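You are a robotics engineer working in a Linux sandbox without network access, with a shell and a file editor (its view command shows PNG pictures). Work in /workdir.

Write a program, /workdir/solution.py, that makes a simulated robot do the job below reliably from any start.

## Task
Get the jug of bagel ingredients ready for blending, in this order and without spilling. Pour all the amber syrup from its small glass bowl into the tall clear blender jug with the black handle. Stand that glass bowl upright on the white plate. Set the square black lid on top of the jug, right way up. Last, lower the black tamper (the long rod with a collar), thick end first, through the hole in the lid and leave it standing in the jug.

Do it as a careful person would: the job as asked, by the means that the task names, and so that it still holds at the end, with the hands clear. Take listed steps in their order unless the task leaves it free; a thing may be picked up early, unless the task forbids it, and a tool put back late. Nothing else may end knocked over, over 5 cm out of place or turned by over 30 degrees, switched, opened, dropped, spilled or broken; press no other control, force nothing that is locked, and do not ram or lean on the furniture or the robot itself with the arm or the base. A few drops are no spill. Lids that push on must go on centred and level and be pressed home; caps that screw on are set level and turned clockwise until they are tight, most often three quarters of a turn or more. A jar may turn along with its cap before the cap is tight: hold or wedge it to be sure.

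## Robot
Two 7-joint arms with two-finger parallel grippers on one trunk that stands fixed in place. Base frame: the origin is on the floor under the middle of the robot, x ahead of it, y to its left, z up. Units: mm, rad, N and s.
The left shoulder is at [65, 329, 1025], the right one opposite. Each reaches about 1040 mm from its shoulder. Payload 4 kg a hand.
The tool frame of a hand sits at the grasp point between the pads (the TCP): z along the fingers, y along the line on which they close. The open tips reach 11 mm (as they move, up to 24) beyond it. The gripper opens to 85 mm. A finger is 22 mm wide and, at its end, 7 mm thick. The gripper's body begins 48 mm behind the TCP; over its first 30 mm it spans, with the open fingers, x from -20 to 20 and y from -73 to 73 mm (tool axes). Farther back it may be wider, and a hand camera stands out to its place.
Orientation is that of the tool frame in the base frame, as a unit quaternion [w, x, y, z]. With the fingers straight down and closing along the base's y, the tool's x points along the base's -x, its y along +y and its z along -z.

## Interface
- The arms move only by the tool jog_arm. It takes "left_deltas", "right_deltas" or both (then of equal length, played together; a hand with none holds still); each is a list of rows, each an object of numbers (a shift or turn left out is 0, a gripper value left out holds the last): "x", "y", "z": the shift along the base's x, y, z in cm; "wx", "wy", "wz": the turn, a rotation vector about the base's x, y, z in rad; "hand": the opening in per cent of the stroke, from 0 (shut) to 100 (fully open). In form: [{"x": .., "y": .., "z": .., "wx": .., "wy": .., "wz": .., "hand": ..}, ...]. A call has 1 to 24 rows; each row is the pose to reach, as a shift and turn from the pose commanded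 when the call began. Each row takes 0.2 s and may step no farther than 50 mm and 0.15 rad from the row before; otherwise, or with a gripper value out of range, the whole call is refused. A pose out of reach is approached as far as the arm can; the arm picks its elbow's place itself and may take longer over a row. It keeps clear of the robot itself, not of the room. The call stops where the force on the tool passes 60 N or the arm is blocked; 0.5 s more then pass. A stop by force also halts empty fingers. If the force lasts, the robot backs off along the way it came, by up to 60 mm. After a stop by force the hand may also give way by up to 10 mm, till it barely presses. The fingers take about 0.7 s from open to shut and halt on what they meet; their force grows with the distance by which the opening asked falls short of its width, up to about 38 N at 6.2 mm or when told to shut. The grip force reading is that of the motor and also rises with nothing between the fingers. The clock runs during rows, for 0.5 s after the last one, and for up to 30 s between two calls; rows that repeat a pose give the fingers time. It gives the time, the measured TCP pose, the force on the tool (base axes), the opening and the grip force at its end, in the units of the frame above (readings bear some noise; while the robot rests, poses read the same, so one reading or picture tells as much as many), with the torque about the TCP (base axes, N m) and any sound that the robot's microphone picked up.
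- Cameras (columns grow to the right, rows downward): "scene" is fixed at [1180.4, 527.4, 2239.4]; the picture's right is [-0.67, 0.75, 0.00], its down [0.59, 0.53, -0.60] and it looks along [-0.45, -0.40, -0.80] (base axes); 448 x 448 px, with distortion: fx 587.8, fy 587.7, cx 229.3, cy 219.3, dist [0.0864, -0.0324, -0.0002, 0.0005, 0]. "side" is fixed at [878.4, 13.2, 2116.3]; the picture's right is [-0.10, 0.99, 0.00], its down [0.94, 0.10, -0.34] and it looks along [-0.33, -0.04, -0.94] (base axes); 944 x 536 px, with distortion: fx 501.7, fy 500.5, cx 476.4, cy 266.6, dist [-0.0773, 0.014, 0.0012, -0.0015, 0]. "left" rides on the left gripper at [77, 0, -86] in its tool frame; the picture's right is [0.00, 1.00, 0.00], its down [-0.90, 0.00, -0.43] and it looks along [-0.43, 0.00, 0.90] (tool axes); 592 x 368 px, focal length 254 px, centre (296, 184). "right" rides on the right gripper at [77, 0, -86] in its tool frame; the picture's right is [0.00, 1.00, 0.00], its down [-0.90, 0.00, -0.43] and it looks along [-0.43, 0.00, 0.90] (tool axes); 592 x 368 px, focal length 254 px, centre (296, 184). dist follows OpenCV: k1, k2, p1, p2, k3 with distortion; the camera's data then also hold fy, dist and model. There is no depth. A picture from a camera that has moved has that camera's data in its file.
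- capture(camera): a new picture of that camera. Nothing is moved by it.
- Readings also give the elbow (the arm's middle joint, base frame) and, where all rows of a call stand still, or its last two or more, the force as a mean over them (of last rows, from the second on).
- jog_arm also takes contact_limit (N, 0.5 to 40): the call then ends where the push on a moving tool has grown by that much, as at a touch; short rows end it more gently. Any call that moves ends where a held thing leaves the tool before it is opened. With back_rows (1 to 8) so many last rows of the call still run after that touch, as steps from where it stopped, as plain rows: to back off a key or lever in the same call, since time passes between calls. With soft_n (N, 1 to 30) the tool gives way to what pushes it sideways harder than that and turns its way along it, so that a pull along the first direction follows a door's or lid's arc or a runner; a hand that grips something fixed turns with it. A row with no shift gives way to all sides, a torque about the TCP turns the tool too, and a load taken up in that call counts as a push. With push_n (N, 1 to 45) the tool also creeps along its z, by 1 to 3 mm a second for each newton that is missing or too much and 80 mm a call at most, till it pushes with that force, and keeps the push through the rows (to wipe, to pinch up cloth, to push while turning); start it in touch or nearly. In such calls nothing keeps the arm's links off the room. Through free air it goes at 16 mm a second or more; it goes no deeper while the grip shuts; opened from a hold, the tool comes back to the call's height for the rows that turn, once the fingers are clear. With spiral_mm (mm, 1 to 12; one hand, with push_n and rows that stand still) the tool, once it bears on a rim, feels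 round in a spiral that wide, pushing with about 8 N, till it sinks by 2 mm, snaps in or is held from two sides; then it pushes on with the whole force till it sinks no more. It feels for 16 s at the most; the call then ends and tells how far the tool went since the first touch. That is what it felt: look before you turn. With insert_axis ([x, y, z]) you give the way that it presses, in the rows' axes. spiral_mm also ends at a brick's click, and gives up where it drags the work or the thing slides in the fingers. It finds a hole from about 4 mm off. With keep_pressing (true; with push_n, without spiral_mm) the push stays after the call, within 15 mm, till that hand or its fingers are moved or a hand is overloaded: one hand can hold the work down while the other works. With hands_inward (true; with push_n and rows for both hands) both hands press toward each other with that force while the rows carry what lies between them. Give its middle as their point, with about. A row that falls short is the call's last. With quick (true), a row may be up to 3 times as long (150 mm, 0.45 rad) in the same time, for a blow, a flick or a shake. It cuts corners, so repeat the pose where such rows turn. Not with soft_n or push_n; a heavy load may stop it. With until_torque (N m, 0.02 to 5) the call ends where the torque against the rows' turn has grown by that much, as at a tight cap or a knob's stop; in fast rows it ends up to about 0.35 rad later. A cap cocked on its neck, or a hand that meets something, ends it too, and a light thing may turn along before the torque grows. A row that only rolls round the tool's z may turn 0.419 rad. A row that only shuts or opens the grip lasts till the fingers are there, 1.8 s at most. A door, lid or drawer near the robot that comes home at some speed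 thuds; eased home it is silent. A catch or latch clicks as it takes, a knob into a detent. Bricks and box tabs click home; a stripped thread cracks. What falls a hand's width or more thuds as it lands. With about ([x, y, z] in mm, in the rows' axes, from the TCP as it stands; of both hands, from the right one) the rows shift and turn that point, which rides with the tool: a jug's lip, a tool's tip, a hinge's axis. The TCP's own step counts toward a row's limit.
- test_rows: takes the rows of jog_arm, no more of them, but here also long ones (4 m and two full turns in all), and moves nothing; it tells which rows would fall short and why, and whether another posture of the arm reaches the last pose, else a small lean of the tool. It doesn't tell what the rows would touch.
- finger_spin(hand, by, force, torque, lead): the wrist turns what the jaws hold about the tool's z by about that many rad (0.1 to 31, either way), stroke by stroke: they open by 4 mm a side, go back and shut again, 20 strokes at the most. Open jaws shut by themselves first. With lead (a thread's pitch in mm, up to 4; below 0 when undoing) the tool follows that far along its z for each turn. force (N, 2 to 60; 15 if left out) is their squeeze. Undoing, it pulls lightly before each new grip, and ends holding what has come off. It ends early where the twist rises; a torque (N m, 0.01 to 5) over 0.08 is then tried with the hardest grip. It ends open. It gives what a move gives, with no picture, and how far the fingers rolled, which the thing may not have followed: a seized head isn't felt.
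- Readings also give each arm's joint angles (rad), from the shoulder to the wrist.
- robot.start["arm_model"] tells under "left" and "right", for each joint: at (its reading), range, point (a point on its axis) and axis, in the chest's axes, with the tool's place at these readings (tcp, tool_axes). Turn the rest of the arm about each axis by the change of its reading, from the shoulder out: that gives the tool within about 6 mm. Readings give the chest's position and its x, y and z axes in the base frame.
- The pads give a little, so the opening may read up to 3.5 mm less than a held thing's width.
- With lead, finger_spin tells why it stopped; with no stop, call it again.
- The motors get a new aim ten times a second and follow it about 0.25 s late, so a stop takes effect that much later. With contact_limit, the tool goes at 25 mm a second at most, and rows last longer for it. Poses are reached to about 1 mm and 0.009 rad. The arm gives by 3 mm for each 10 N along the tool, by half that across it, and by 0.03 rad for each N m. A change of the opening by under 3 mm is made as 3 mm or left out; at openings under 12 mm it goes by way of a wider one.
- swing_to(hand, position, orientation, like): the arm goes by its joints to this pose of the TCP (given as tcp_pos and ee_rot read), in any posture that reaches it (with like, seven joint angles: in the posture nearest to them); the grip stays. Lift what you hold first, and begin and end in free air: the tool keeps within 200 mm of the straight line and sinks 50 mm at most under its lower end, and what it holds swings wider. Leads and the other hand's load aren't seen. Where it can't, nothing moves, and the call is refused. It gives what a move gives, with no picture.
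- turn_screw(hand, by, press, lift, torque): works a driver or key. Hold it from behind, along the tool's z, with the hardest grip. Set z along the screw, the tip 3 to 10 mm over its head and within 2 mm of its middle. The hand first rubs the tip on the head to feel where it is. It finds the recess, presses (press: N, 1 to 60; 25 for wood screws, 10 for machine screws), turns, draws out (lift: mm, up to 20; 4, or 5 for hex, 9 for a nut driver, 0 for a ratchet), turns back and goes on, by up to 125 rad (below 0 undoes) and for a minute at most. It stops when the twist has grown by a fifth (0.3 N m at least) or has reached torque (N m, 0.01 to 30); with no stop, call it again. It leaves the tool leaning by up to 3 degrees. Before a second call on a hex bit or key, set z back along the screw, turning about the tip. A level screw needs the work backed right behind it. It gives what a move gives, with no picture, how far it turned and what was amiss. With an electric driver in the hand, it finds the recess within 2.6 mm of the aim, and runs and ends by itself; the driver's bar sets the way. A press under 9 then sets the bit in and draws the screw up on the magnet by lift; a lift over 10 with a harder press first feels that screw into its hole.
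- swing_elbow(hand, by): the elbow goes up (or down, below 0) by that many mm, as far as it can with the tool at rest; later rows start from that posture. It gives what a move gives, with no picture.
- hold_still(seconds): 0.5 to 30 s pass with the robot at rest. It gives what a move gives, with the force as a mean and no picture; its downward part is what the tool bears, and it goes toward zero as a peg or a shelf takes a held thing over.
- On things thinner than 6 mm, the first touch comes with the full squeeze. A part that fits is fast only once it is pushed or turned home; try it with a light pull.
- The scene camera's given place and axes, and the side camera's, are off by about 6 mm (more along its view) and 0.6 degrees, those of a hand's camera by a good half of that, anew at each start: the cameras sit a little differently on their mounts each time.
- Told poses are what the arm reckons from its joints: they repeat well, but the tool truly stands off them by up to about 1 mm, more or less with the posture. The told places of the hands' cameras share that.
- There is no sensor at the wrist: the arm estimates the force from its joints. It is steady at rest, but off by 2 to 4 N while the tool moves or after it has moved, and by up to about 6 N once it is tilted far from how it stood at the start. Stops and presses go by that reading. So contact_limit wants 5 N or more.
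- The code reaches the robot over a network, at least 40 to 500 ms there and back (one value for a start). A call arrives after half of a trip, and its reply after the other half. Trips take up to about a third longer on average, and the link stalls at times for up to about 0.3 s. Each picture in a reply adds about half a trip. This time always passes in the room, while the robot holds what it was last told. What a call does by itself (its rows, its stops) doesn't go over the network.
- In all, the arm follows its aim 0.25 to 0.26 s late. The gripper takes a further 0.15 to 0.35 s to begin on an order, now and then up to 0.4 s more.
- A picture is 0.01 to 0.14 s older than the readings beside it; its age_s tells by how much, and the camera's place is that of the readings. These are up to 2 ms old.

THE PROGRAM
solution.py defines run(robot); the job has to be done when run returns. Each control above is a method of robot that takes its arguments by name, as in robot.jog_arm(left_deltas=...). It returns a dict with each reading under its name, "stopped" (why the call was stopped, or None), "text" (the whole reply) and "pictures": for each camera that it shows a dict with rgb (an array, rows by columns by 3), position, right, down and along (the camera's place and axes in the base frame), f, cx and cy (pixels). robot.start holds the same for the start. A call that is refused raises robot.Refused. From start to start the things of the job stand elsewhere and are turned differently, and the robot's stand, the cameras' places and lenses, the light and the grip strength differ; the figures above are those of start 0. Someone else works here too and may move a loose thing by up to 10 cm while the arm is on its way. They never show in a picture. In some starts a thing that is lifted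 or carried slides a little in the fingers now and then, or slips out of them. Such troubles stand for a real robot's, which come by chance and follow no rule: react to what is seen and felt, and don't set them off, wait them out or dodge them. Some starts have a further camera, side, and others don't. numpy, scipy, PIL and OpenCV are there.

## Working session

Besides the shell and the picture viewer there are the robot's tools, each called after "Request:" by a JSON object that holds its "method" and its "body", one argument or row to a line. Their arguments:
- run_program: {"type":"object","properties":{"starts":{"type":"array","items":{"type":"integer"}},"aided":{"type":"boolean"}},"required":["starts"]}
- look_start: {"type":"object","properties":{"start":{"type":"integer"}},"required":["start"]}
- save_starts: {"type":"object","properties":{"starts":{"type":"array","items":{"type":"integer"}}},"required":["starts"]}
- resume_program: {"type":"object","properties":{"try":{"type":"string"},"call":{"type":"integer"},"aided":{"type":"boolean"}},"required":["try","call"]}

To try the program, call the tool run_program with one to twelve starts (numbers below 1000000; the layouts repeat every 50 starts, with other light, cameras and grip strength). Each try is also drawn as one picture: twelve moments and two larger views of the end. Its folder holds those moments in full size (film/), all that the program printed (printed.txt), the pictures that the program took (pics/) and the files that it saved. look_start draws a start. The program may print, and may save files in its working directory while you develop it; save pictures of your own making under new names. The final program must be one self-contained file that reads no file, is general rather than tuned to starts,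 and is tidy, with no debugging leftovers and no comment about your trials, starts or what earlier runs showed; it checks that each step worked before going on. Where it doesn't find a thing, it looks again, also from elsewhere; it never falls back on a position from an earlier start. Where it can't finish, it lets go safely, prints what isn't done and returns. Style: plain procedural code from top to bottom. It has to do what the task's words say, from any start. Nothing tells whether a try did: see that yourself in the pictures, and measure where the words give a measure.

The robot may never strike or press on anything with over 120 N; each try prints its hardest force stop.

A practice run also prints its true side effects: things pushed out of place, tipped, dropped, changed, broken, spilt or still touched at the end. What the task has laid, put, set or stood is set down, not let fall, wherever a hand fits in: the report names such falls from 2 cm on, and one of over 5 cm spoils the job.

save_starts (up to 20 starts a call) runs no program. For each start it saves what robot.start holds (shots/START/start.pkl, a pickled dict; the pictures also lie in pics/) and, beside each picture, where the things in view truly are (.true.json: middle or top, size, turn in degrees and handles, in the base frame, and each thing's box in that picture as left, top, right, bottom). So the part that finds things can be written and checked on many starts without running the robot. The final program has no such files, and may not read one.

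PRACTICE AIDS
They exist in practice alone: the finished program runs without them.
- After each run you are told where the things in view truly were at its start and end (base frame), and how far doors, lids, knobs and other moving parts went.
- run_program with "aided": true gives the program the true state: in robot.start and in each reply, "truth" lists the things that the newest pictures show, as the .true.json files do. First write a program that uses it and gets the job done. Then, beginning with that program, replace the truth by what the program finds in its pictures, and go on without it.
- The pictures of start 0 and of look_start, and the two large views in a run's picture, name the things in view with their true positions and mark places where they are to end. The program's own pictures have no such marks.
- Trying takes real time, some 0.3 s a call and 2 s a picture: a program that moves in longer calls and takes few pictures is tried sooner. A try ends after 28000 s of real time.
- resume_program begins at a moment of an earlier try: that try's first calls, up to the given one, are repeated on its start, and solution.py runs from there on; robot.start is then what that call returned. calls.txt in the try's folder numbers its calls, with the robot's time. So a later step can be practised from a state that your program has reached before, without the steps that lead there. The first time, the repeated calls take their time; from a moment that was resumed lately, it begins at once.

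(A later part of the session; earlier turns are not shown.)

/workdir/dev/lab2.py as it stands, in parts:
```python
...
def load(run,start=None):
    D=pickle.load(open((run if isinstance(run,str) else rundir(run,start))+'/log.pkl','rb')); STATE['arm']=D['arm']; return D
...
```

Request:
{"method": "run_program", "body": {
  "starts": [183,186,189,192,197,203,209,214,219,226,231,237],
  "aided": false
}}

```text
start 183: the program ran to its end; ended at 236 s after 115 calls; force stops 0; side effects: none; picture: runs/049_start183/film.png
truly, at the start (base frame, mm): glass syrup bowl middle [709.0, 407.0, 935.0], turned 109.0 degrees; blender jug middle [580.0, -69.0, 1055.0], turned 166.0 degrees; side plate middle [830.0, 170.0, 920.0], turned -90.0 degrees; blender lid middle [646.0, -389.0, 942.0], turned -1.0 degrees; blender tamper middle [805.0, -207.0, 944.0], turned -142.0 degrees
truly, at the end (base frame, mm): glass syrup bowl middle [833.0, 169.0, 941.0], turned 112.0 degrees; blender jug middle [580.0, -69.0, 1055.0], turned 166.0 degrees; side plate middle [830.0, 170.0, 920.0], turned -90.0 degrees; blender lid middle [560.0, -84.0, 1212.0], turned 75.0 degrees; blender tamper middle [559.0, -84.0, 1201.0], turned -39.0 degrees
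truly, parts that move: baking unit top drawer slides from 0 (shut) to 380 (open) mm: 0 at the start, 0 to 0 on the way, 0 at the end; kitchen scale tare button slides from 0 (shut) to 2 (open) mm: -0 at the start, -0 to -0 on the way, -0 at the end
Done.

start 186: the program ran to its end; ended at 233 s after 109 calls; force stops 0; side effects: none; picture: runs/049_start186/film.png
truly, at the start (base frame, mm): glass syrup bowl middle [559.0, 298.0, 935.0], turned 50.0 degrees; blender jug middle [566.0, -50.0, 1055.0], turned -82.0 degrees; side plate middle [830.0, 170.0, 920.0], turned -90.0 degrees; blender lid middle [566.0, -270.0, 942.0], turned 54.0 degrees; blender tamper middle [805.0, -207.0, 944.0], turned -142.0 degrees
truly, at the end (base frame, mm): glass syrup bowl middle [831.0, 167.0, 941.0], turned 57.0 degrees; blender jug middle [567.0, -50.0, 1055.0], turned -80.0 degrees; side plate middle [830.0, 170.0, 920.0], turned -90.0 degrees; blender lid middle [586.0, -67.0, 1212.0], turned 9.0 degrees; blender tamper middle [586.0, -66.0, 1201.0], turned -23.0 degrees
truly, parts that move: baking unit top drawer slides from 0 (shut) to 380 (open) mm: 0 at the start, 0 to 0 on the way, 0 at the end; kitchen scale tare button slides from 0 (shut) to 2 (open) mm: -0 at the start, -0 to -0 on the way, -0 at the end
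Done.

start 189: the program ran to its end; ended at 234 s after 111 calls; force stops 0; side effects: none; picture: runs/049_start189/film.png
truly, at the start (base frame, mm): glass syrup bowl middle [467.0, 252.0, 935.0], turned 121.0 degrees; blender jug middle [562.0, 2.0, 1055.0], turned 0.0 degrees; side plate middle [730.0, 220.0, 920.0], turned -90.0 degrees; blender lid middle [485.0, -324.0, 942.0], turned -36.0 degrees; blender tamper middle [705.0, -157.0, 944.0], turned -142.0 degrees; kitchen scale tare button middle [674.0, -575.0, 929.0], slid to -0.0 (shut 0.0, open 2.0)
truly, at the end (base frame, mm): glass syrup bowl middle [730.0, 220.0, 941.0], turned 165.0 degrees; blender jug middle [562.0, 2.0, 1055.0], turned 0.0 degrees; side plate middle [730.0, 220.0, 920.0], turned -90.0 degrees; blender lid middle [579.0, 17.0, 1212.0], turned -1.0 degrees; blender tamper middle [581.0, 18.0, 1201.0], turned 6.0 degrees
truly, parts that move: kitchen scale tare button slides from 0 (shut) to 2 (open) mm: -0 at the start, -0 to -0 on the way, -0 at the end; baking unit top drawer slides from 0 (shut) to 380 (open) mm: 0 at the start, 0 to 0 on the way, 0 at the end
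Done.

start 192: the program ran to its end; ended at 223 s after 106 calls; force stops 0; side effects: none; picture: runs/049_start192/film.png
truly, at the start (base frame, mm): glass syrup bowl middle [593.0, 322.0, 935.0], turned -52.0 degrees; blender jug middle [648.0, 29.0, 1055.0], turned -169.0 degrees; side plate middle [880.0, 220.0, 920.0], turned -90.0 degrees; blender lid middle [643.0, -226.0, 942.0], turned -2.0 degrees; blender tamper middle [855.0, -157.0, 944.0], turned -142.0 degrees
truly, at the end (base frame, mm): glass syrup bowl middle [882.0, 219.0, 941.0], turned -26.0 degrees; blender jug middle [649.0, 29.0, 1055.0], turned -169.0 degrees; side plate middle [880.0, 220.0, 920.0], turned -90.0 degrees; blender lid middle [634.0, 5.0, 1212.0], turned 11.0 degrees; blender tamper middle [636.0, 6.0, 1201.0], turned -31.0 degrees
truly, parts that move: baking unit top drawer slides from 0 (shut) to 380 (open) mm: 0 at the start, 0 to 0 on the way, 0 at the end; kitchen scale tare button slides from 0 (shut) to 2 (open) mm: -0 at the start, -0 to -0 on the way, -0 at the end
Done.

start 197: the program ran to its end; ended at 246 s after 106 calls; force stops 0; side effects: none; picture: runs/049_start197/film.png
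truly, at the start (base frame, mm): glass syrup bowl middle [593.0, 433.0, 935.0], turned -140.0 degrees; blender jug middle [567.0, 2.0, 1055.0], turned 169.0 degrees; side plate middle [830.0, 170.0, 920.0], turned -90.0 degrees; blender lid middle [598.0, -326.0, 942.0], turned 166.0 degrees; blender tamper middle [805.0, -207.0, 944.0], turned -142.0 degrees
truly, at the end (base frame, mm): glass syrup bowl middle [831.0, 169.0, 941.0], turned -135.0 degrees; blender jug middle [567.0, 2.0, 1055.0], turned 169.0 degrees; side plate middle [830.0, 170.0, 920.0], turned -90.0 degrees; blender lid middle [544.0, -10.0, 1214.0], turned -101.0 degrees; blender tamper middle [544.0, -14.0, 1203.0], turned -33.0 degrees
truly, parts that move: baking unit top drawer slides from 0 (shut) to 380 (open) mm: 0 at the start, 0 to 0 on the way, 0 at the end; bowl cupboard drawer slides from 0 (shut) to 380 (open) mm: 0 at the start, 0 to 0 on the way, 0 at the end; kitchen scale tare button slides from 0 (shut) to 2 (open) mm: -0 at the start, -0 to -0 on the way, -0 at the end
Done.

start 203: the program ran to its end; ended at 264 s after 115 calls; force stops 0; side effects: none; picture: runs/049_start203/film.png
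truly, at the start (base frame, mm): glass syrup bowl middle [651.0, 424.0, 935.0], turned -120.0 degrees; blender jug middle [609.0, -27.0, 1055.0], turned 173.0 degrees; side plate middle [830.0, 170.0, 920.0], turned -90.0 degrees; blender lid middle [585.0, -334.0, 942.0], turned 163.0 degrees; blender tamper middle [805.0, -207.0, 944.0], turned -142.0 degrees
truly, at the end (base frame, mm): glass syrup bowl middle [831.0, 171.0, 941.0], turned -113.0 degrees; blender jug middle [609.0, -28.0, 1055.0], turned 173.0 degrees; side plate middle [830.0, 170.0, 920.0], turned -90.0 degrees; blender lid middle [591.0, -41.0, 1212.0], turned 172.0 degrees; blender tamper middle [588.0, -42.0, 1202.0], turned -22.0 degrees
truly, parts that move: baking unit top drawer slides from 0 (shut) to 380 (open) mm: 0 at the start, 0 to 0 on the way, 0 at the end; kitchen scale tare button slides from 0 (shut) to 2 (open) mm: -0 at the start, -0 to -0 on the way, -0 at the end
Done.

start 209: the program ran to its end; ended at 278 s after 118 calls; force stops 0; side effects: none; picture: runs/049_start209/film.png
truly, at the start (base frame, mm): glass syrup bowl middle [553.0, 258.0, 935.0], turned 25.0 degrees; blender jug middle [560.0, -48.0, 1055.0], turned -170.0 degrees; side plate middle [830.0, 170.0, 920.0], turned -90.0 degrees; blender lid middle [585.0, -313.0, 942.0], turned 102.0 degrees; blender tamper middle [805.0, -207.0, 944.0], turned -142.0 degrees
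truly, at the end (base frame, mm): glass syrup bowl middle [832.0, 170.0, 941.0], turned 43.0 degrees; blender jug middle [560.0, -48.0, 1055.0], turned -170.0 degrees; side plate middle [830.0, 170.0, 920.0], turned -90.0 degrees; blender lid middle [544.0, -72.0, 1211.0], turned 9.0 degrees; blender tamper middle [546.0, -71.0, 1201.0], turned -36.0 degrees
truly, parts that move: baking unit top drawer slides from 0 (shut) to 380 (open) mm: 0 at the start, 0 to 0 on the way, 0 at the end; kitchen scale tare button slides from 0 (shut) to 2 (open) mm: -0 at the start, -0 to -0 on the way, -0 at the end; bowl cupboard drawer slides from 0 (shut) to 380 (open) mm: 0 at the start, 0 to 0 on the way, 0 at the end
Done.

start 214: the program ran to its end; ended at 239 s after 113 calls; force stops 0; side effects: none; picture: runs/049_start214/film.png
truly, at the start (base frame, mm): glass syrup bowl middle [487.0, 415.0, 935.0], turned 174.0 degrees; blender jug middle [543.0, 37.0, 1055.0], turned -118.0 degrees; side plate middle [780.0, 220.0, 920.0], turned -90.0 degrees; blender lid middle [517.0, -325.0, 942.0], turned -130.0 degrees; blender tamper middle [755.0, -157.0, 944.0], turned -142.0 degrees
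truly, at the end (base frame, mm): glass syrup bowl middle [780.0, 221.0, 941.0], turned -173.0 degrees; blender jug middle [543.0, 37.0, 1055.0], turned -118.0 degrees; side plate middle [780.0, 220.0, 920.0], turned -90.0 degrees; blender lid middle [549.0, 16.0, 1212.0], turned -118.0 degrees; blender tamper middle [550.0, 11.0, 1201.0], turned -8.0 degrees
truly, parts that move: kitchen scale tare button slides from 0 (shut) to 2 (open) mm: -0 at the start, -0 to -0 on the way, -0 at the end; baking unit top drawer slides from 0 (shut) to 380 (open) mm: 0 at the start, 0 to 0 on the way, 0 at the end
Done.

start 219: the program ran to its end; ended at 246 s after 116 calls; force stops 0; side effects: none; picture: runs/049_start219/film.png
truly, at the start (base frame, mm): glass syrup bowl middle [669.0, 197.0, 935.0], turned 102.0 degrees; blender jug middle [625.0, -73.0, 1055.0], turned -98.0 degrees; side plate middle [830.0, 170.0, 920.0], turned -90.0 degrees; blender lid middle [572.0, -318.0, 942.0], turned -40.0 degrees; blender tamper middle [805.0, -207.0, 944.0], turned -142.0 degrees
truly, at the end (base frame, mm): glass syrup bowl middle [833.0, 170.0, 941.0], turned 124.0 degrees; blender jug middle [625.0, -73.0, 1055.0], turned -98.0 degrees; side plate middle [830.0, 170.0, 920.0], turned -90.0 degrees; blender lid middle [638.0, -96.0, 1212.0], turned -9.0 degrees; blender tamper middle [638.0, -96.0, 1201.0], turned -22.0 degrees
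truly, parts that move: baking unit top drawer slides from 0 (shut) to 380 (open) mm: 0 at the start, 0 to 0 on the way, 0 at the end; bowl cupboard drawer slides from 0 (shut) to 380 (open) mm: 0 at the start, 0 to 0 on the way, 0 at the end; kitchen scale tare button slides from 0 (shut) to 2 (open) mm: -0 at the start, -0 to -0 on the way, -0 at the end
Done.

start 226: the program ran to its end; ended at 255 s after 113 calls; force stops 0; side effects: none; picture: runs/049_start226/film.png
truly, at the start (base frame, mm): glass syrup bowl middle [522.0, 259.0, 935.0], turned 155.0 degrees; blender jug middle [529.0, -135.0, 1055.0], turned -27.0 degrees; side plate middle [780.0, 120.0, 920.0], turned -90.0 degrees; blender lid middle [597.0, -442.0, 942.0], turned -90.0 degrees; blender tamper middle [755.0, -257.0, 944.0], turned -142.0 degrees
truly, at the end (base frame, mm): glass syrup bowl middle [782.0, 119.0, 941.0], turned 171.0 degrees; blender jug middle [529.0, -135.0, 1055.0], turned -27.0 degrees; side plate middle [780.0, 120.0, 920.0], turned -90.0 degrees; blender lid middle [555.0, -129.0, 1212.0], turned 62.0 degrees; blender tamper middle [554.0, -133.0, 1201.0], turned -4.0 degrees
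truly, parts that move: kitchen scale tare button slides from 0 (shut) to 2 (open) mm: -0 at the start, -0 to -0 on the way, -0 at the end
Done.

start 231: the program ran to its end; ended at 240 s after 111 calls; force stops 0; side effects: none; picture: runs/049_start231/film.png
truly, at the start (base frame, mm): glass syrup bowl middle [588.0, 121.0, 935.0], turned -1.0 degrees; blender jug middle [623.0, -27.0, 1055.0], turned 176.0 degrees; side plate middle [880.0, 220.0, 920.0], turned -90.0 degrees; blender lid middle [680.0, -308.0, 942.0], turned 54.0 degrees; blender tamper middle [855.0, -157.0, 944.0], turned -142.0 degrees
truly, at the end (base frame, mm): glass syrup bowl middle [883.0, 219.0, 941.0], turned 43.0 degrees; blender jug middle [623.0, -27.0, 1055.0], turned 176.0 degrees; side plate middle [880.0, 220.0, 920.0], turned -90.0 degrees; blender lid middle [602.0, -47.0, 1212.0], turned -5.0 degrees; blender tamper middle [604.0, -46.0, 1201.0], turned -51.0 degrees
truly, parts that move: baking unit top drawer slides from 0 (shut) to 380 (open) mm: 0 at the start, 0 to 0 on the way, 0 at the end; kitchen scale tare button slides from 0 (shut) to 2 (open) mm: -0 at the start, -0 to -0 on the way, -0 at the end
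Done.

start 237: the program ran to its end; ended at 267 s after 112 calls; force stops 0; side effects: none; picture: runs/049_start237/film.png
truly, at the start (base frame, mm): glass syrup bowl middle [632.0, 257.0, 935.0], turned 72.0 degrees; blender jug middle [575.0, -95.0, 1055.0], turned 152.0 degrees; side plate middle [830.0, 70.0, 920.0], turned -90.0 degrees; blender lid middle [598.0, -374.0, 942.0], turned -38.0 degrees; blender tamper middle [805.0, -307.0, 944.0], turned -142.0 degrees
truly, at the end (base frame, mm): glass syrup bowl middle [830.0, 68.0, 941.0], turned 65.0 degrees; blender jug middle [576.0, -95.0, 1055.0], turned 152.0 degrees; side plate middle [830.0, 70.0, 920.0], turned -90.0 degrees; blender lid middle [549.0, -104.0, 1212.0], turned -28.0 degrees; blender tamper middle [550.0, -105.0, 1201.0], turned -37.0 degrees
truly, parts that move: baking unit top drawer slides from 0 (shut) to 380 (open) mm: 0 at the start, 0 to 0 on the way, 0 at the end; kitchen scale tare button slides from 0 (shut) to 2 (open) mm: -0 at the start, -0 to -0 on the way, -0 at the end
Done.
```

```bash
cd /workdir && cmp solution.py runs/049_start183/solution.py && echo same && python - <<'E'
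from PIL import Image, ImageDraw
import glob, json, numpy as np
bowl={183:(833,169),186:(831,167),189:(730,220),192:(882,219),197:(831,169),203:(831,171),209:(832,170),214:(780,221),219:(833,170),226:(782,119),231:(883,219),237:(830,68)}
W=Image.new('RGB',(6*320,4*320))
for i,(s,xy) in enumerate(bowl.items()):
    p=np.array([*xy,941.]); c=[]
    for f in sorted(glob.glob(f'runs/049_start{s}/pics/*_left.json')):
        j=json.load(open(f)); d=p-np.array(j['position']); z=d@np.array(j['along'])
        if z>50 and np.linalg.norm(d)<260:
            c.append((f,296+254*(d@np.array(j['right']))/z,184+254*(d@np.array(j['down']))/z,round(np.degrees(np.arccos(-j['along'][2])))))
    print(s,sorted({x[3] for x in c}),open(f'runs/049_start{s}/printed.txt').read().split())
    f,u,v,_=c[-1]
    im=Image.open(f[:-4]+'png').convert('RGB').crop((int(u-90),int(v-90),int(u+90),int(v+90))).resize((320,320),Image.LANCZOS)
    W.paste(im,(i%6*320,(i//6*2+1)*320))
    im=Image.open(sorted(glob.glob(f'runs/049_start{s}/film/*.png'))[-1]).convert('RGB').crop((120,0,520,400)).resize((320,320),Image.LANCZOS)
    ImageDraw.Draw(im).text((4,4),str(s),fill='red'); W.paste(im,(i%6*320,(i//6*2)*320))
W.save('v/ends.png')
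E
```

```text
same
183 [12, 13, 14] ['Done.']
186 [17, 18] ['Done.']
189 [13, 17, 18, 19] ['Done.']
192 [16, 18] ['Done.']
197 [17, 18, 19] ['Done.']
203 [16, 19] ['Done.']
209 [12, 13, 18] ['Done.']
214 [9, 18] ['Done.']
219 [11, 12, 14] ['Done.']
226 [18] ['Done.']
231 [17, 18] ['Done.']
237 [15, 16, 19] ['Done.']
```

View /workdir/v/ends.png

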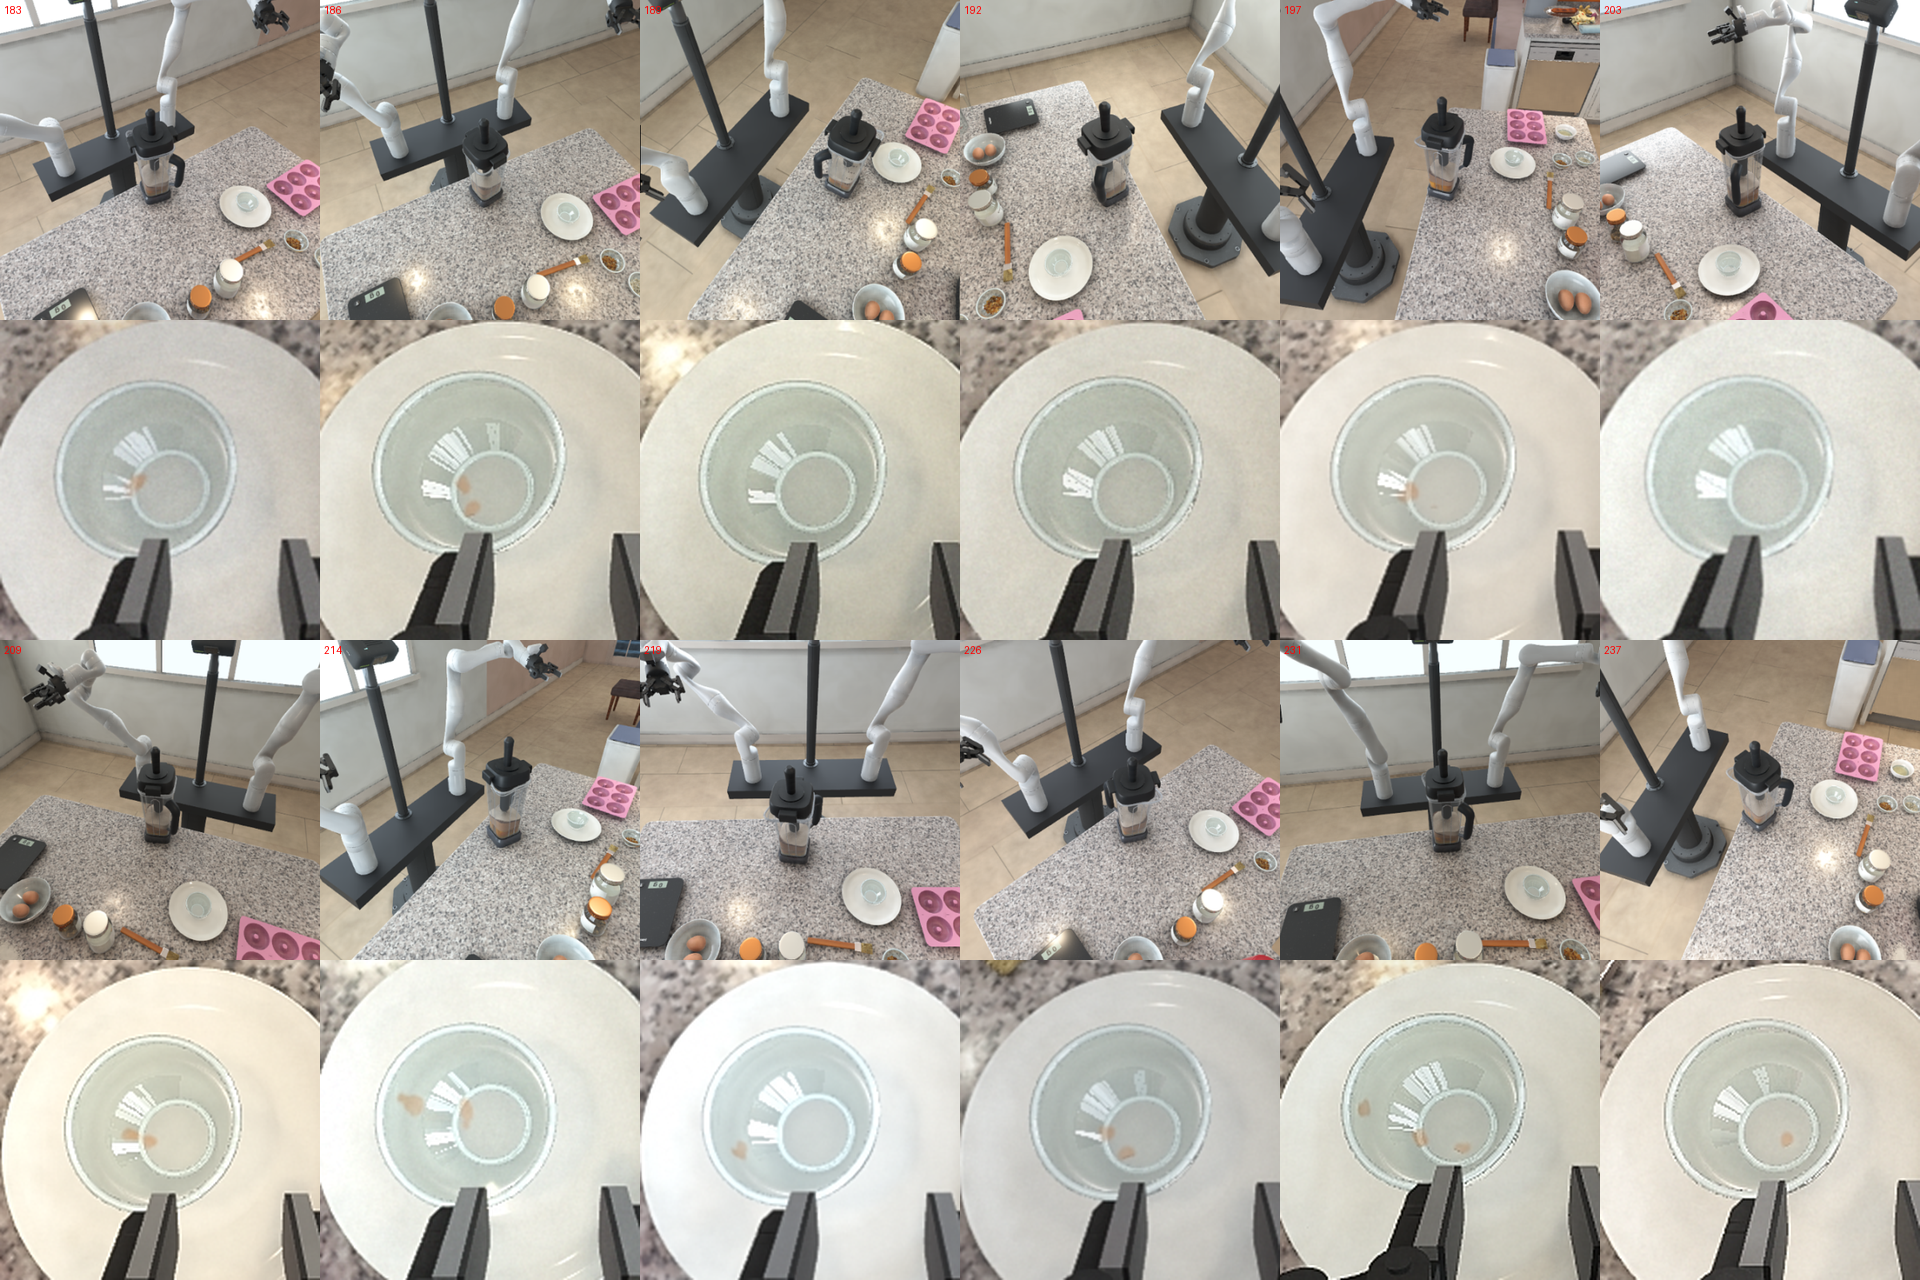

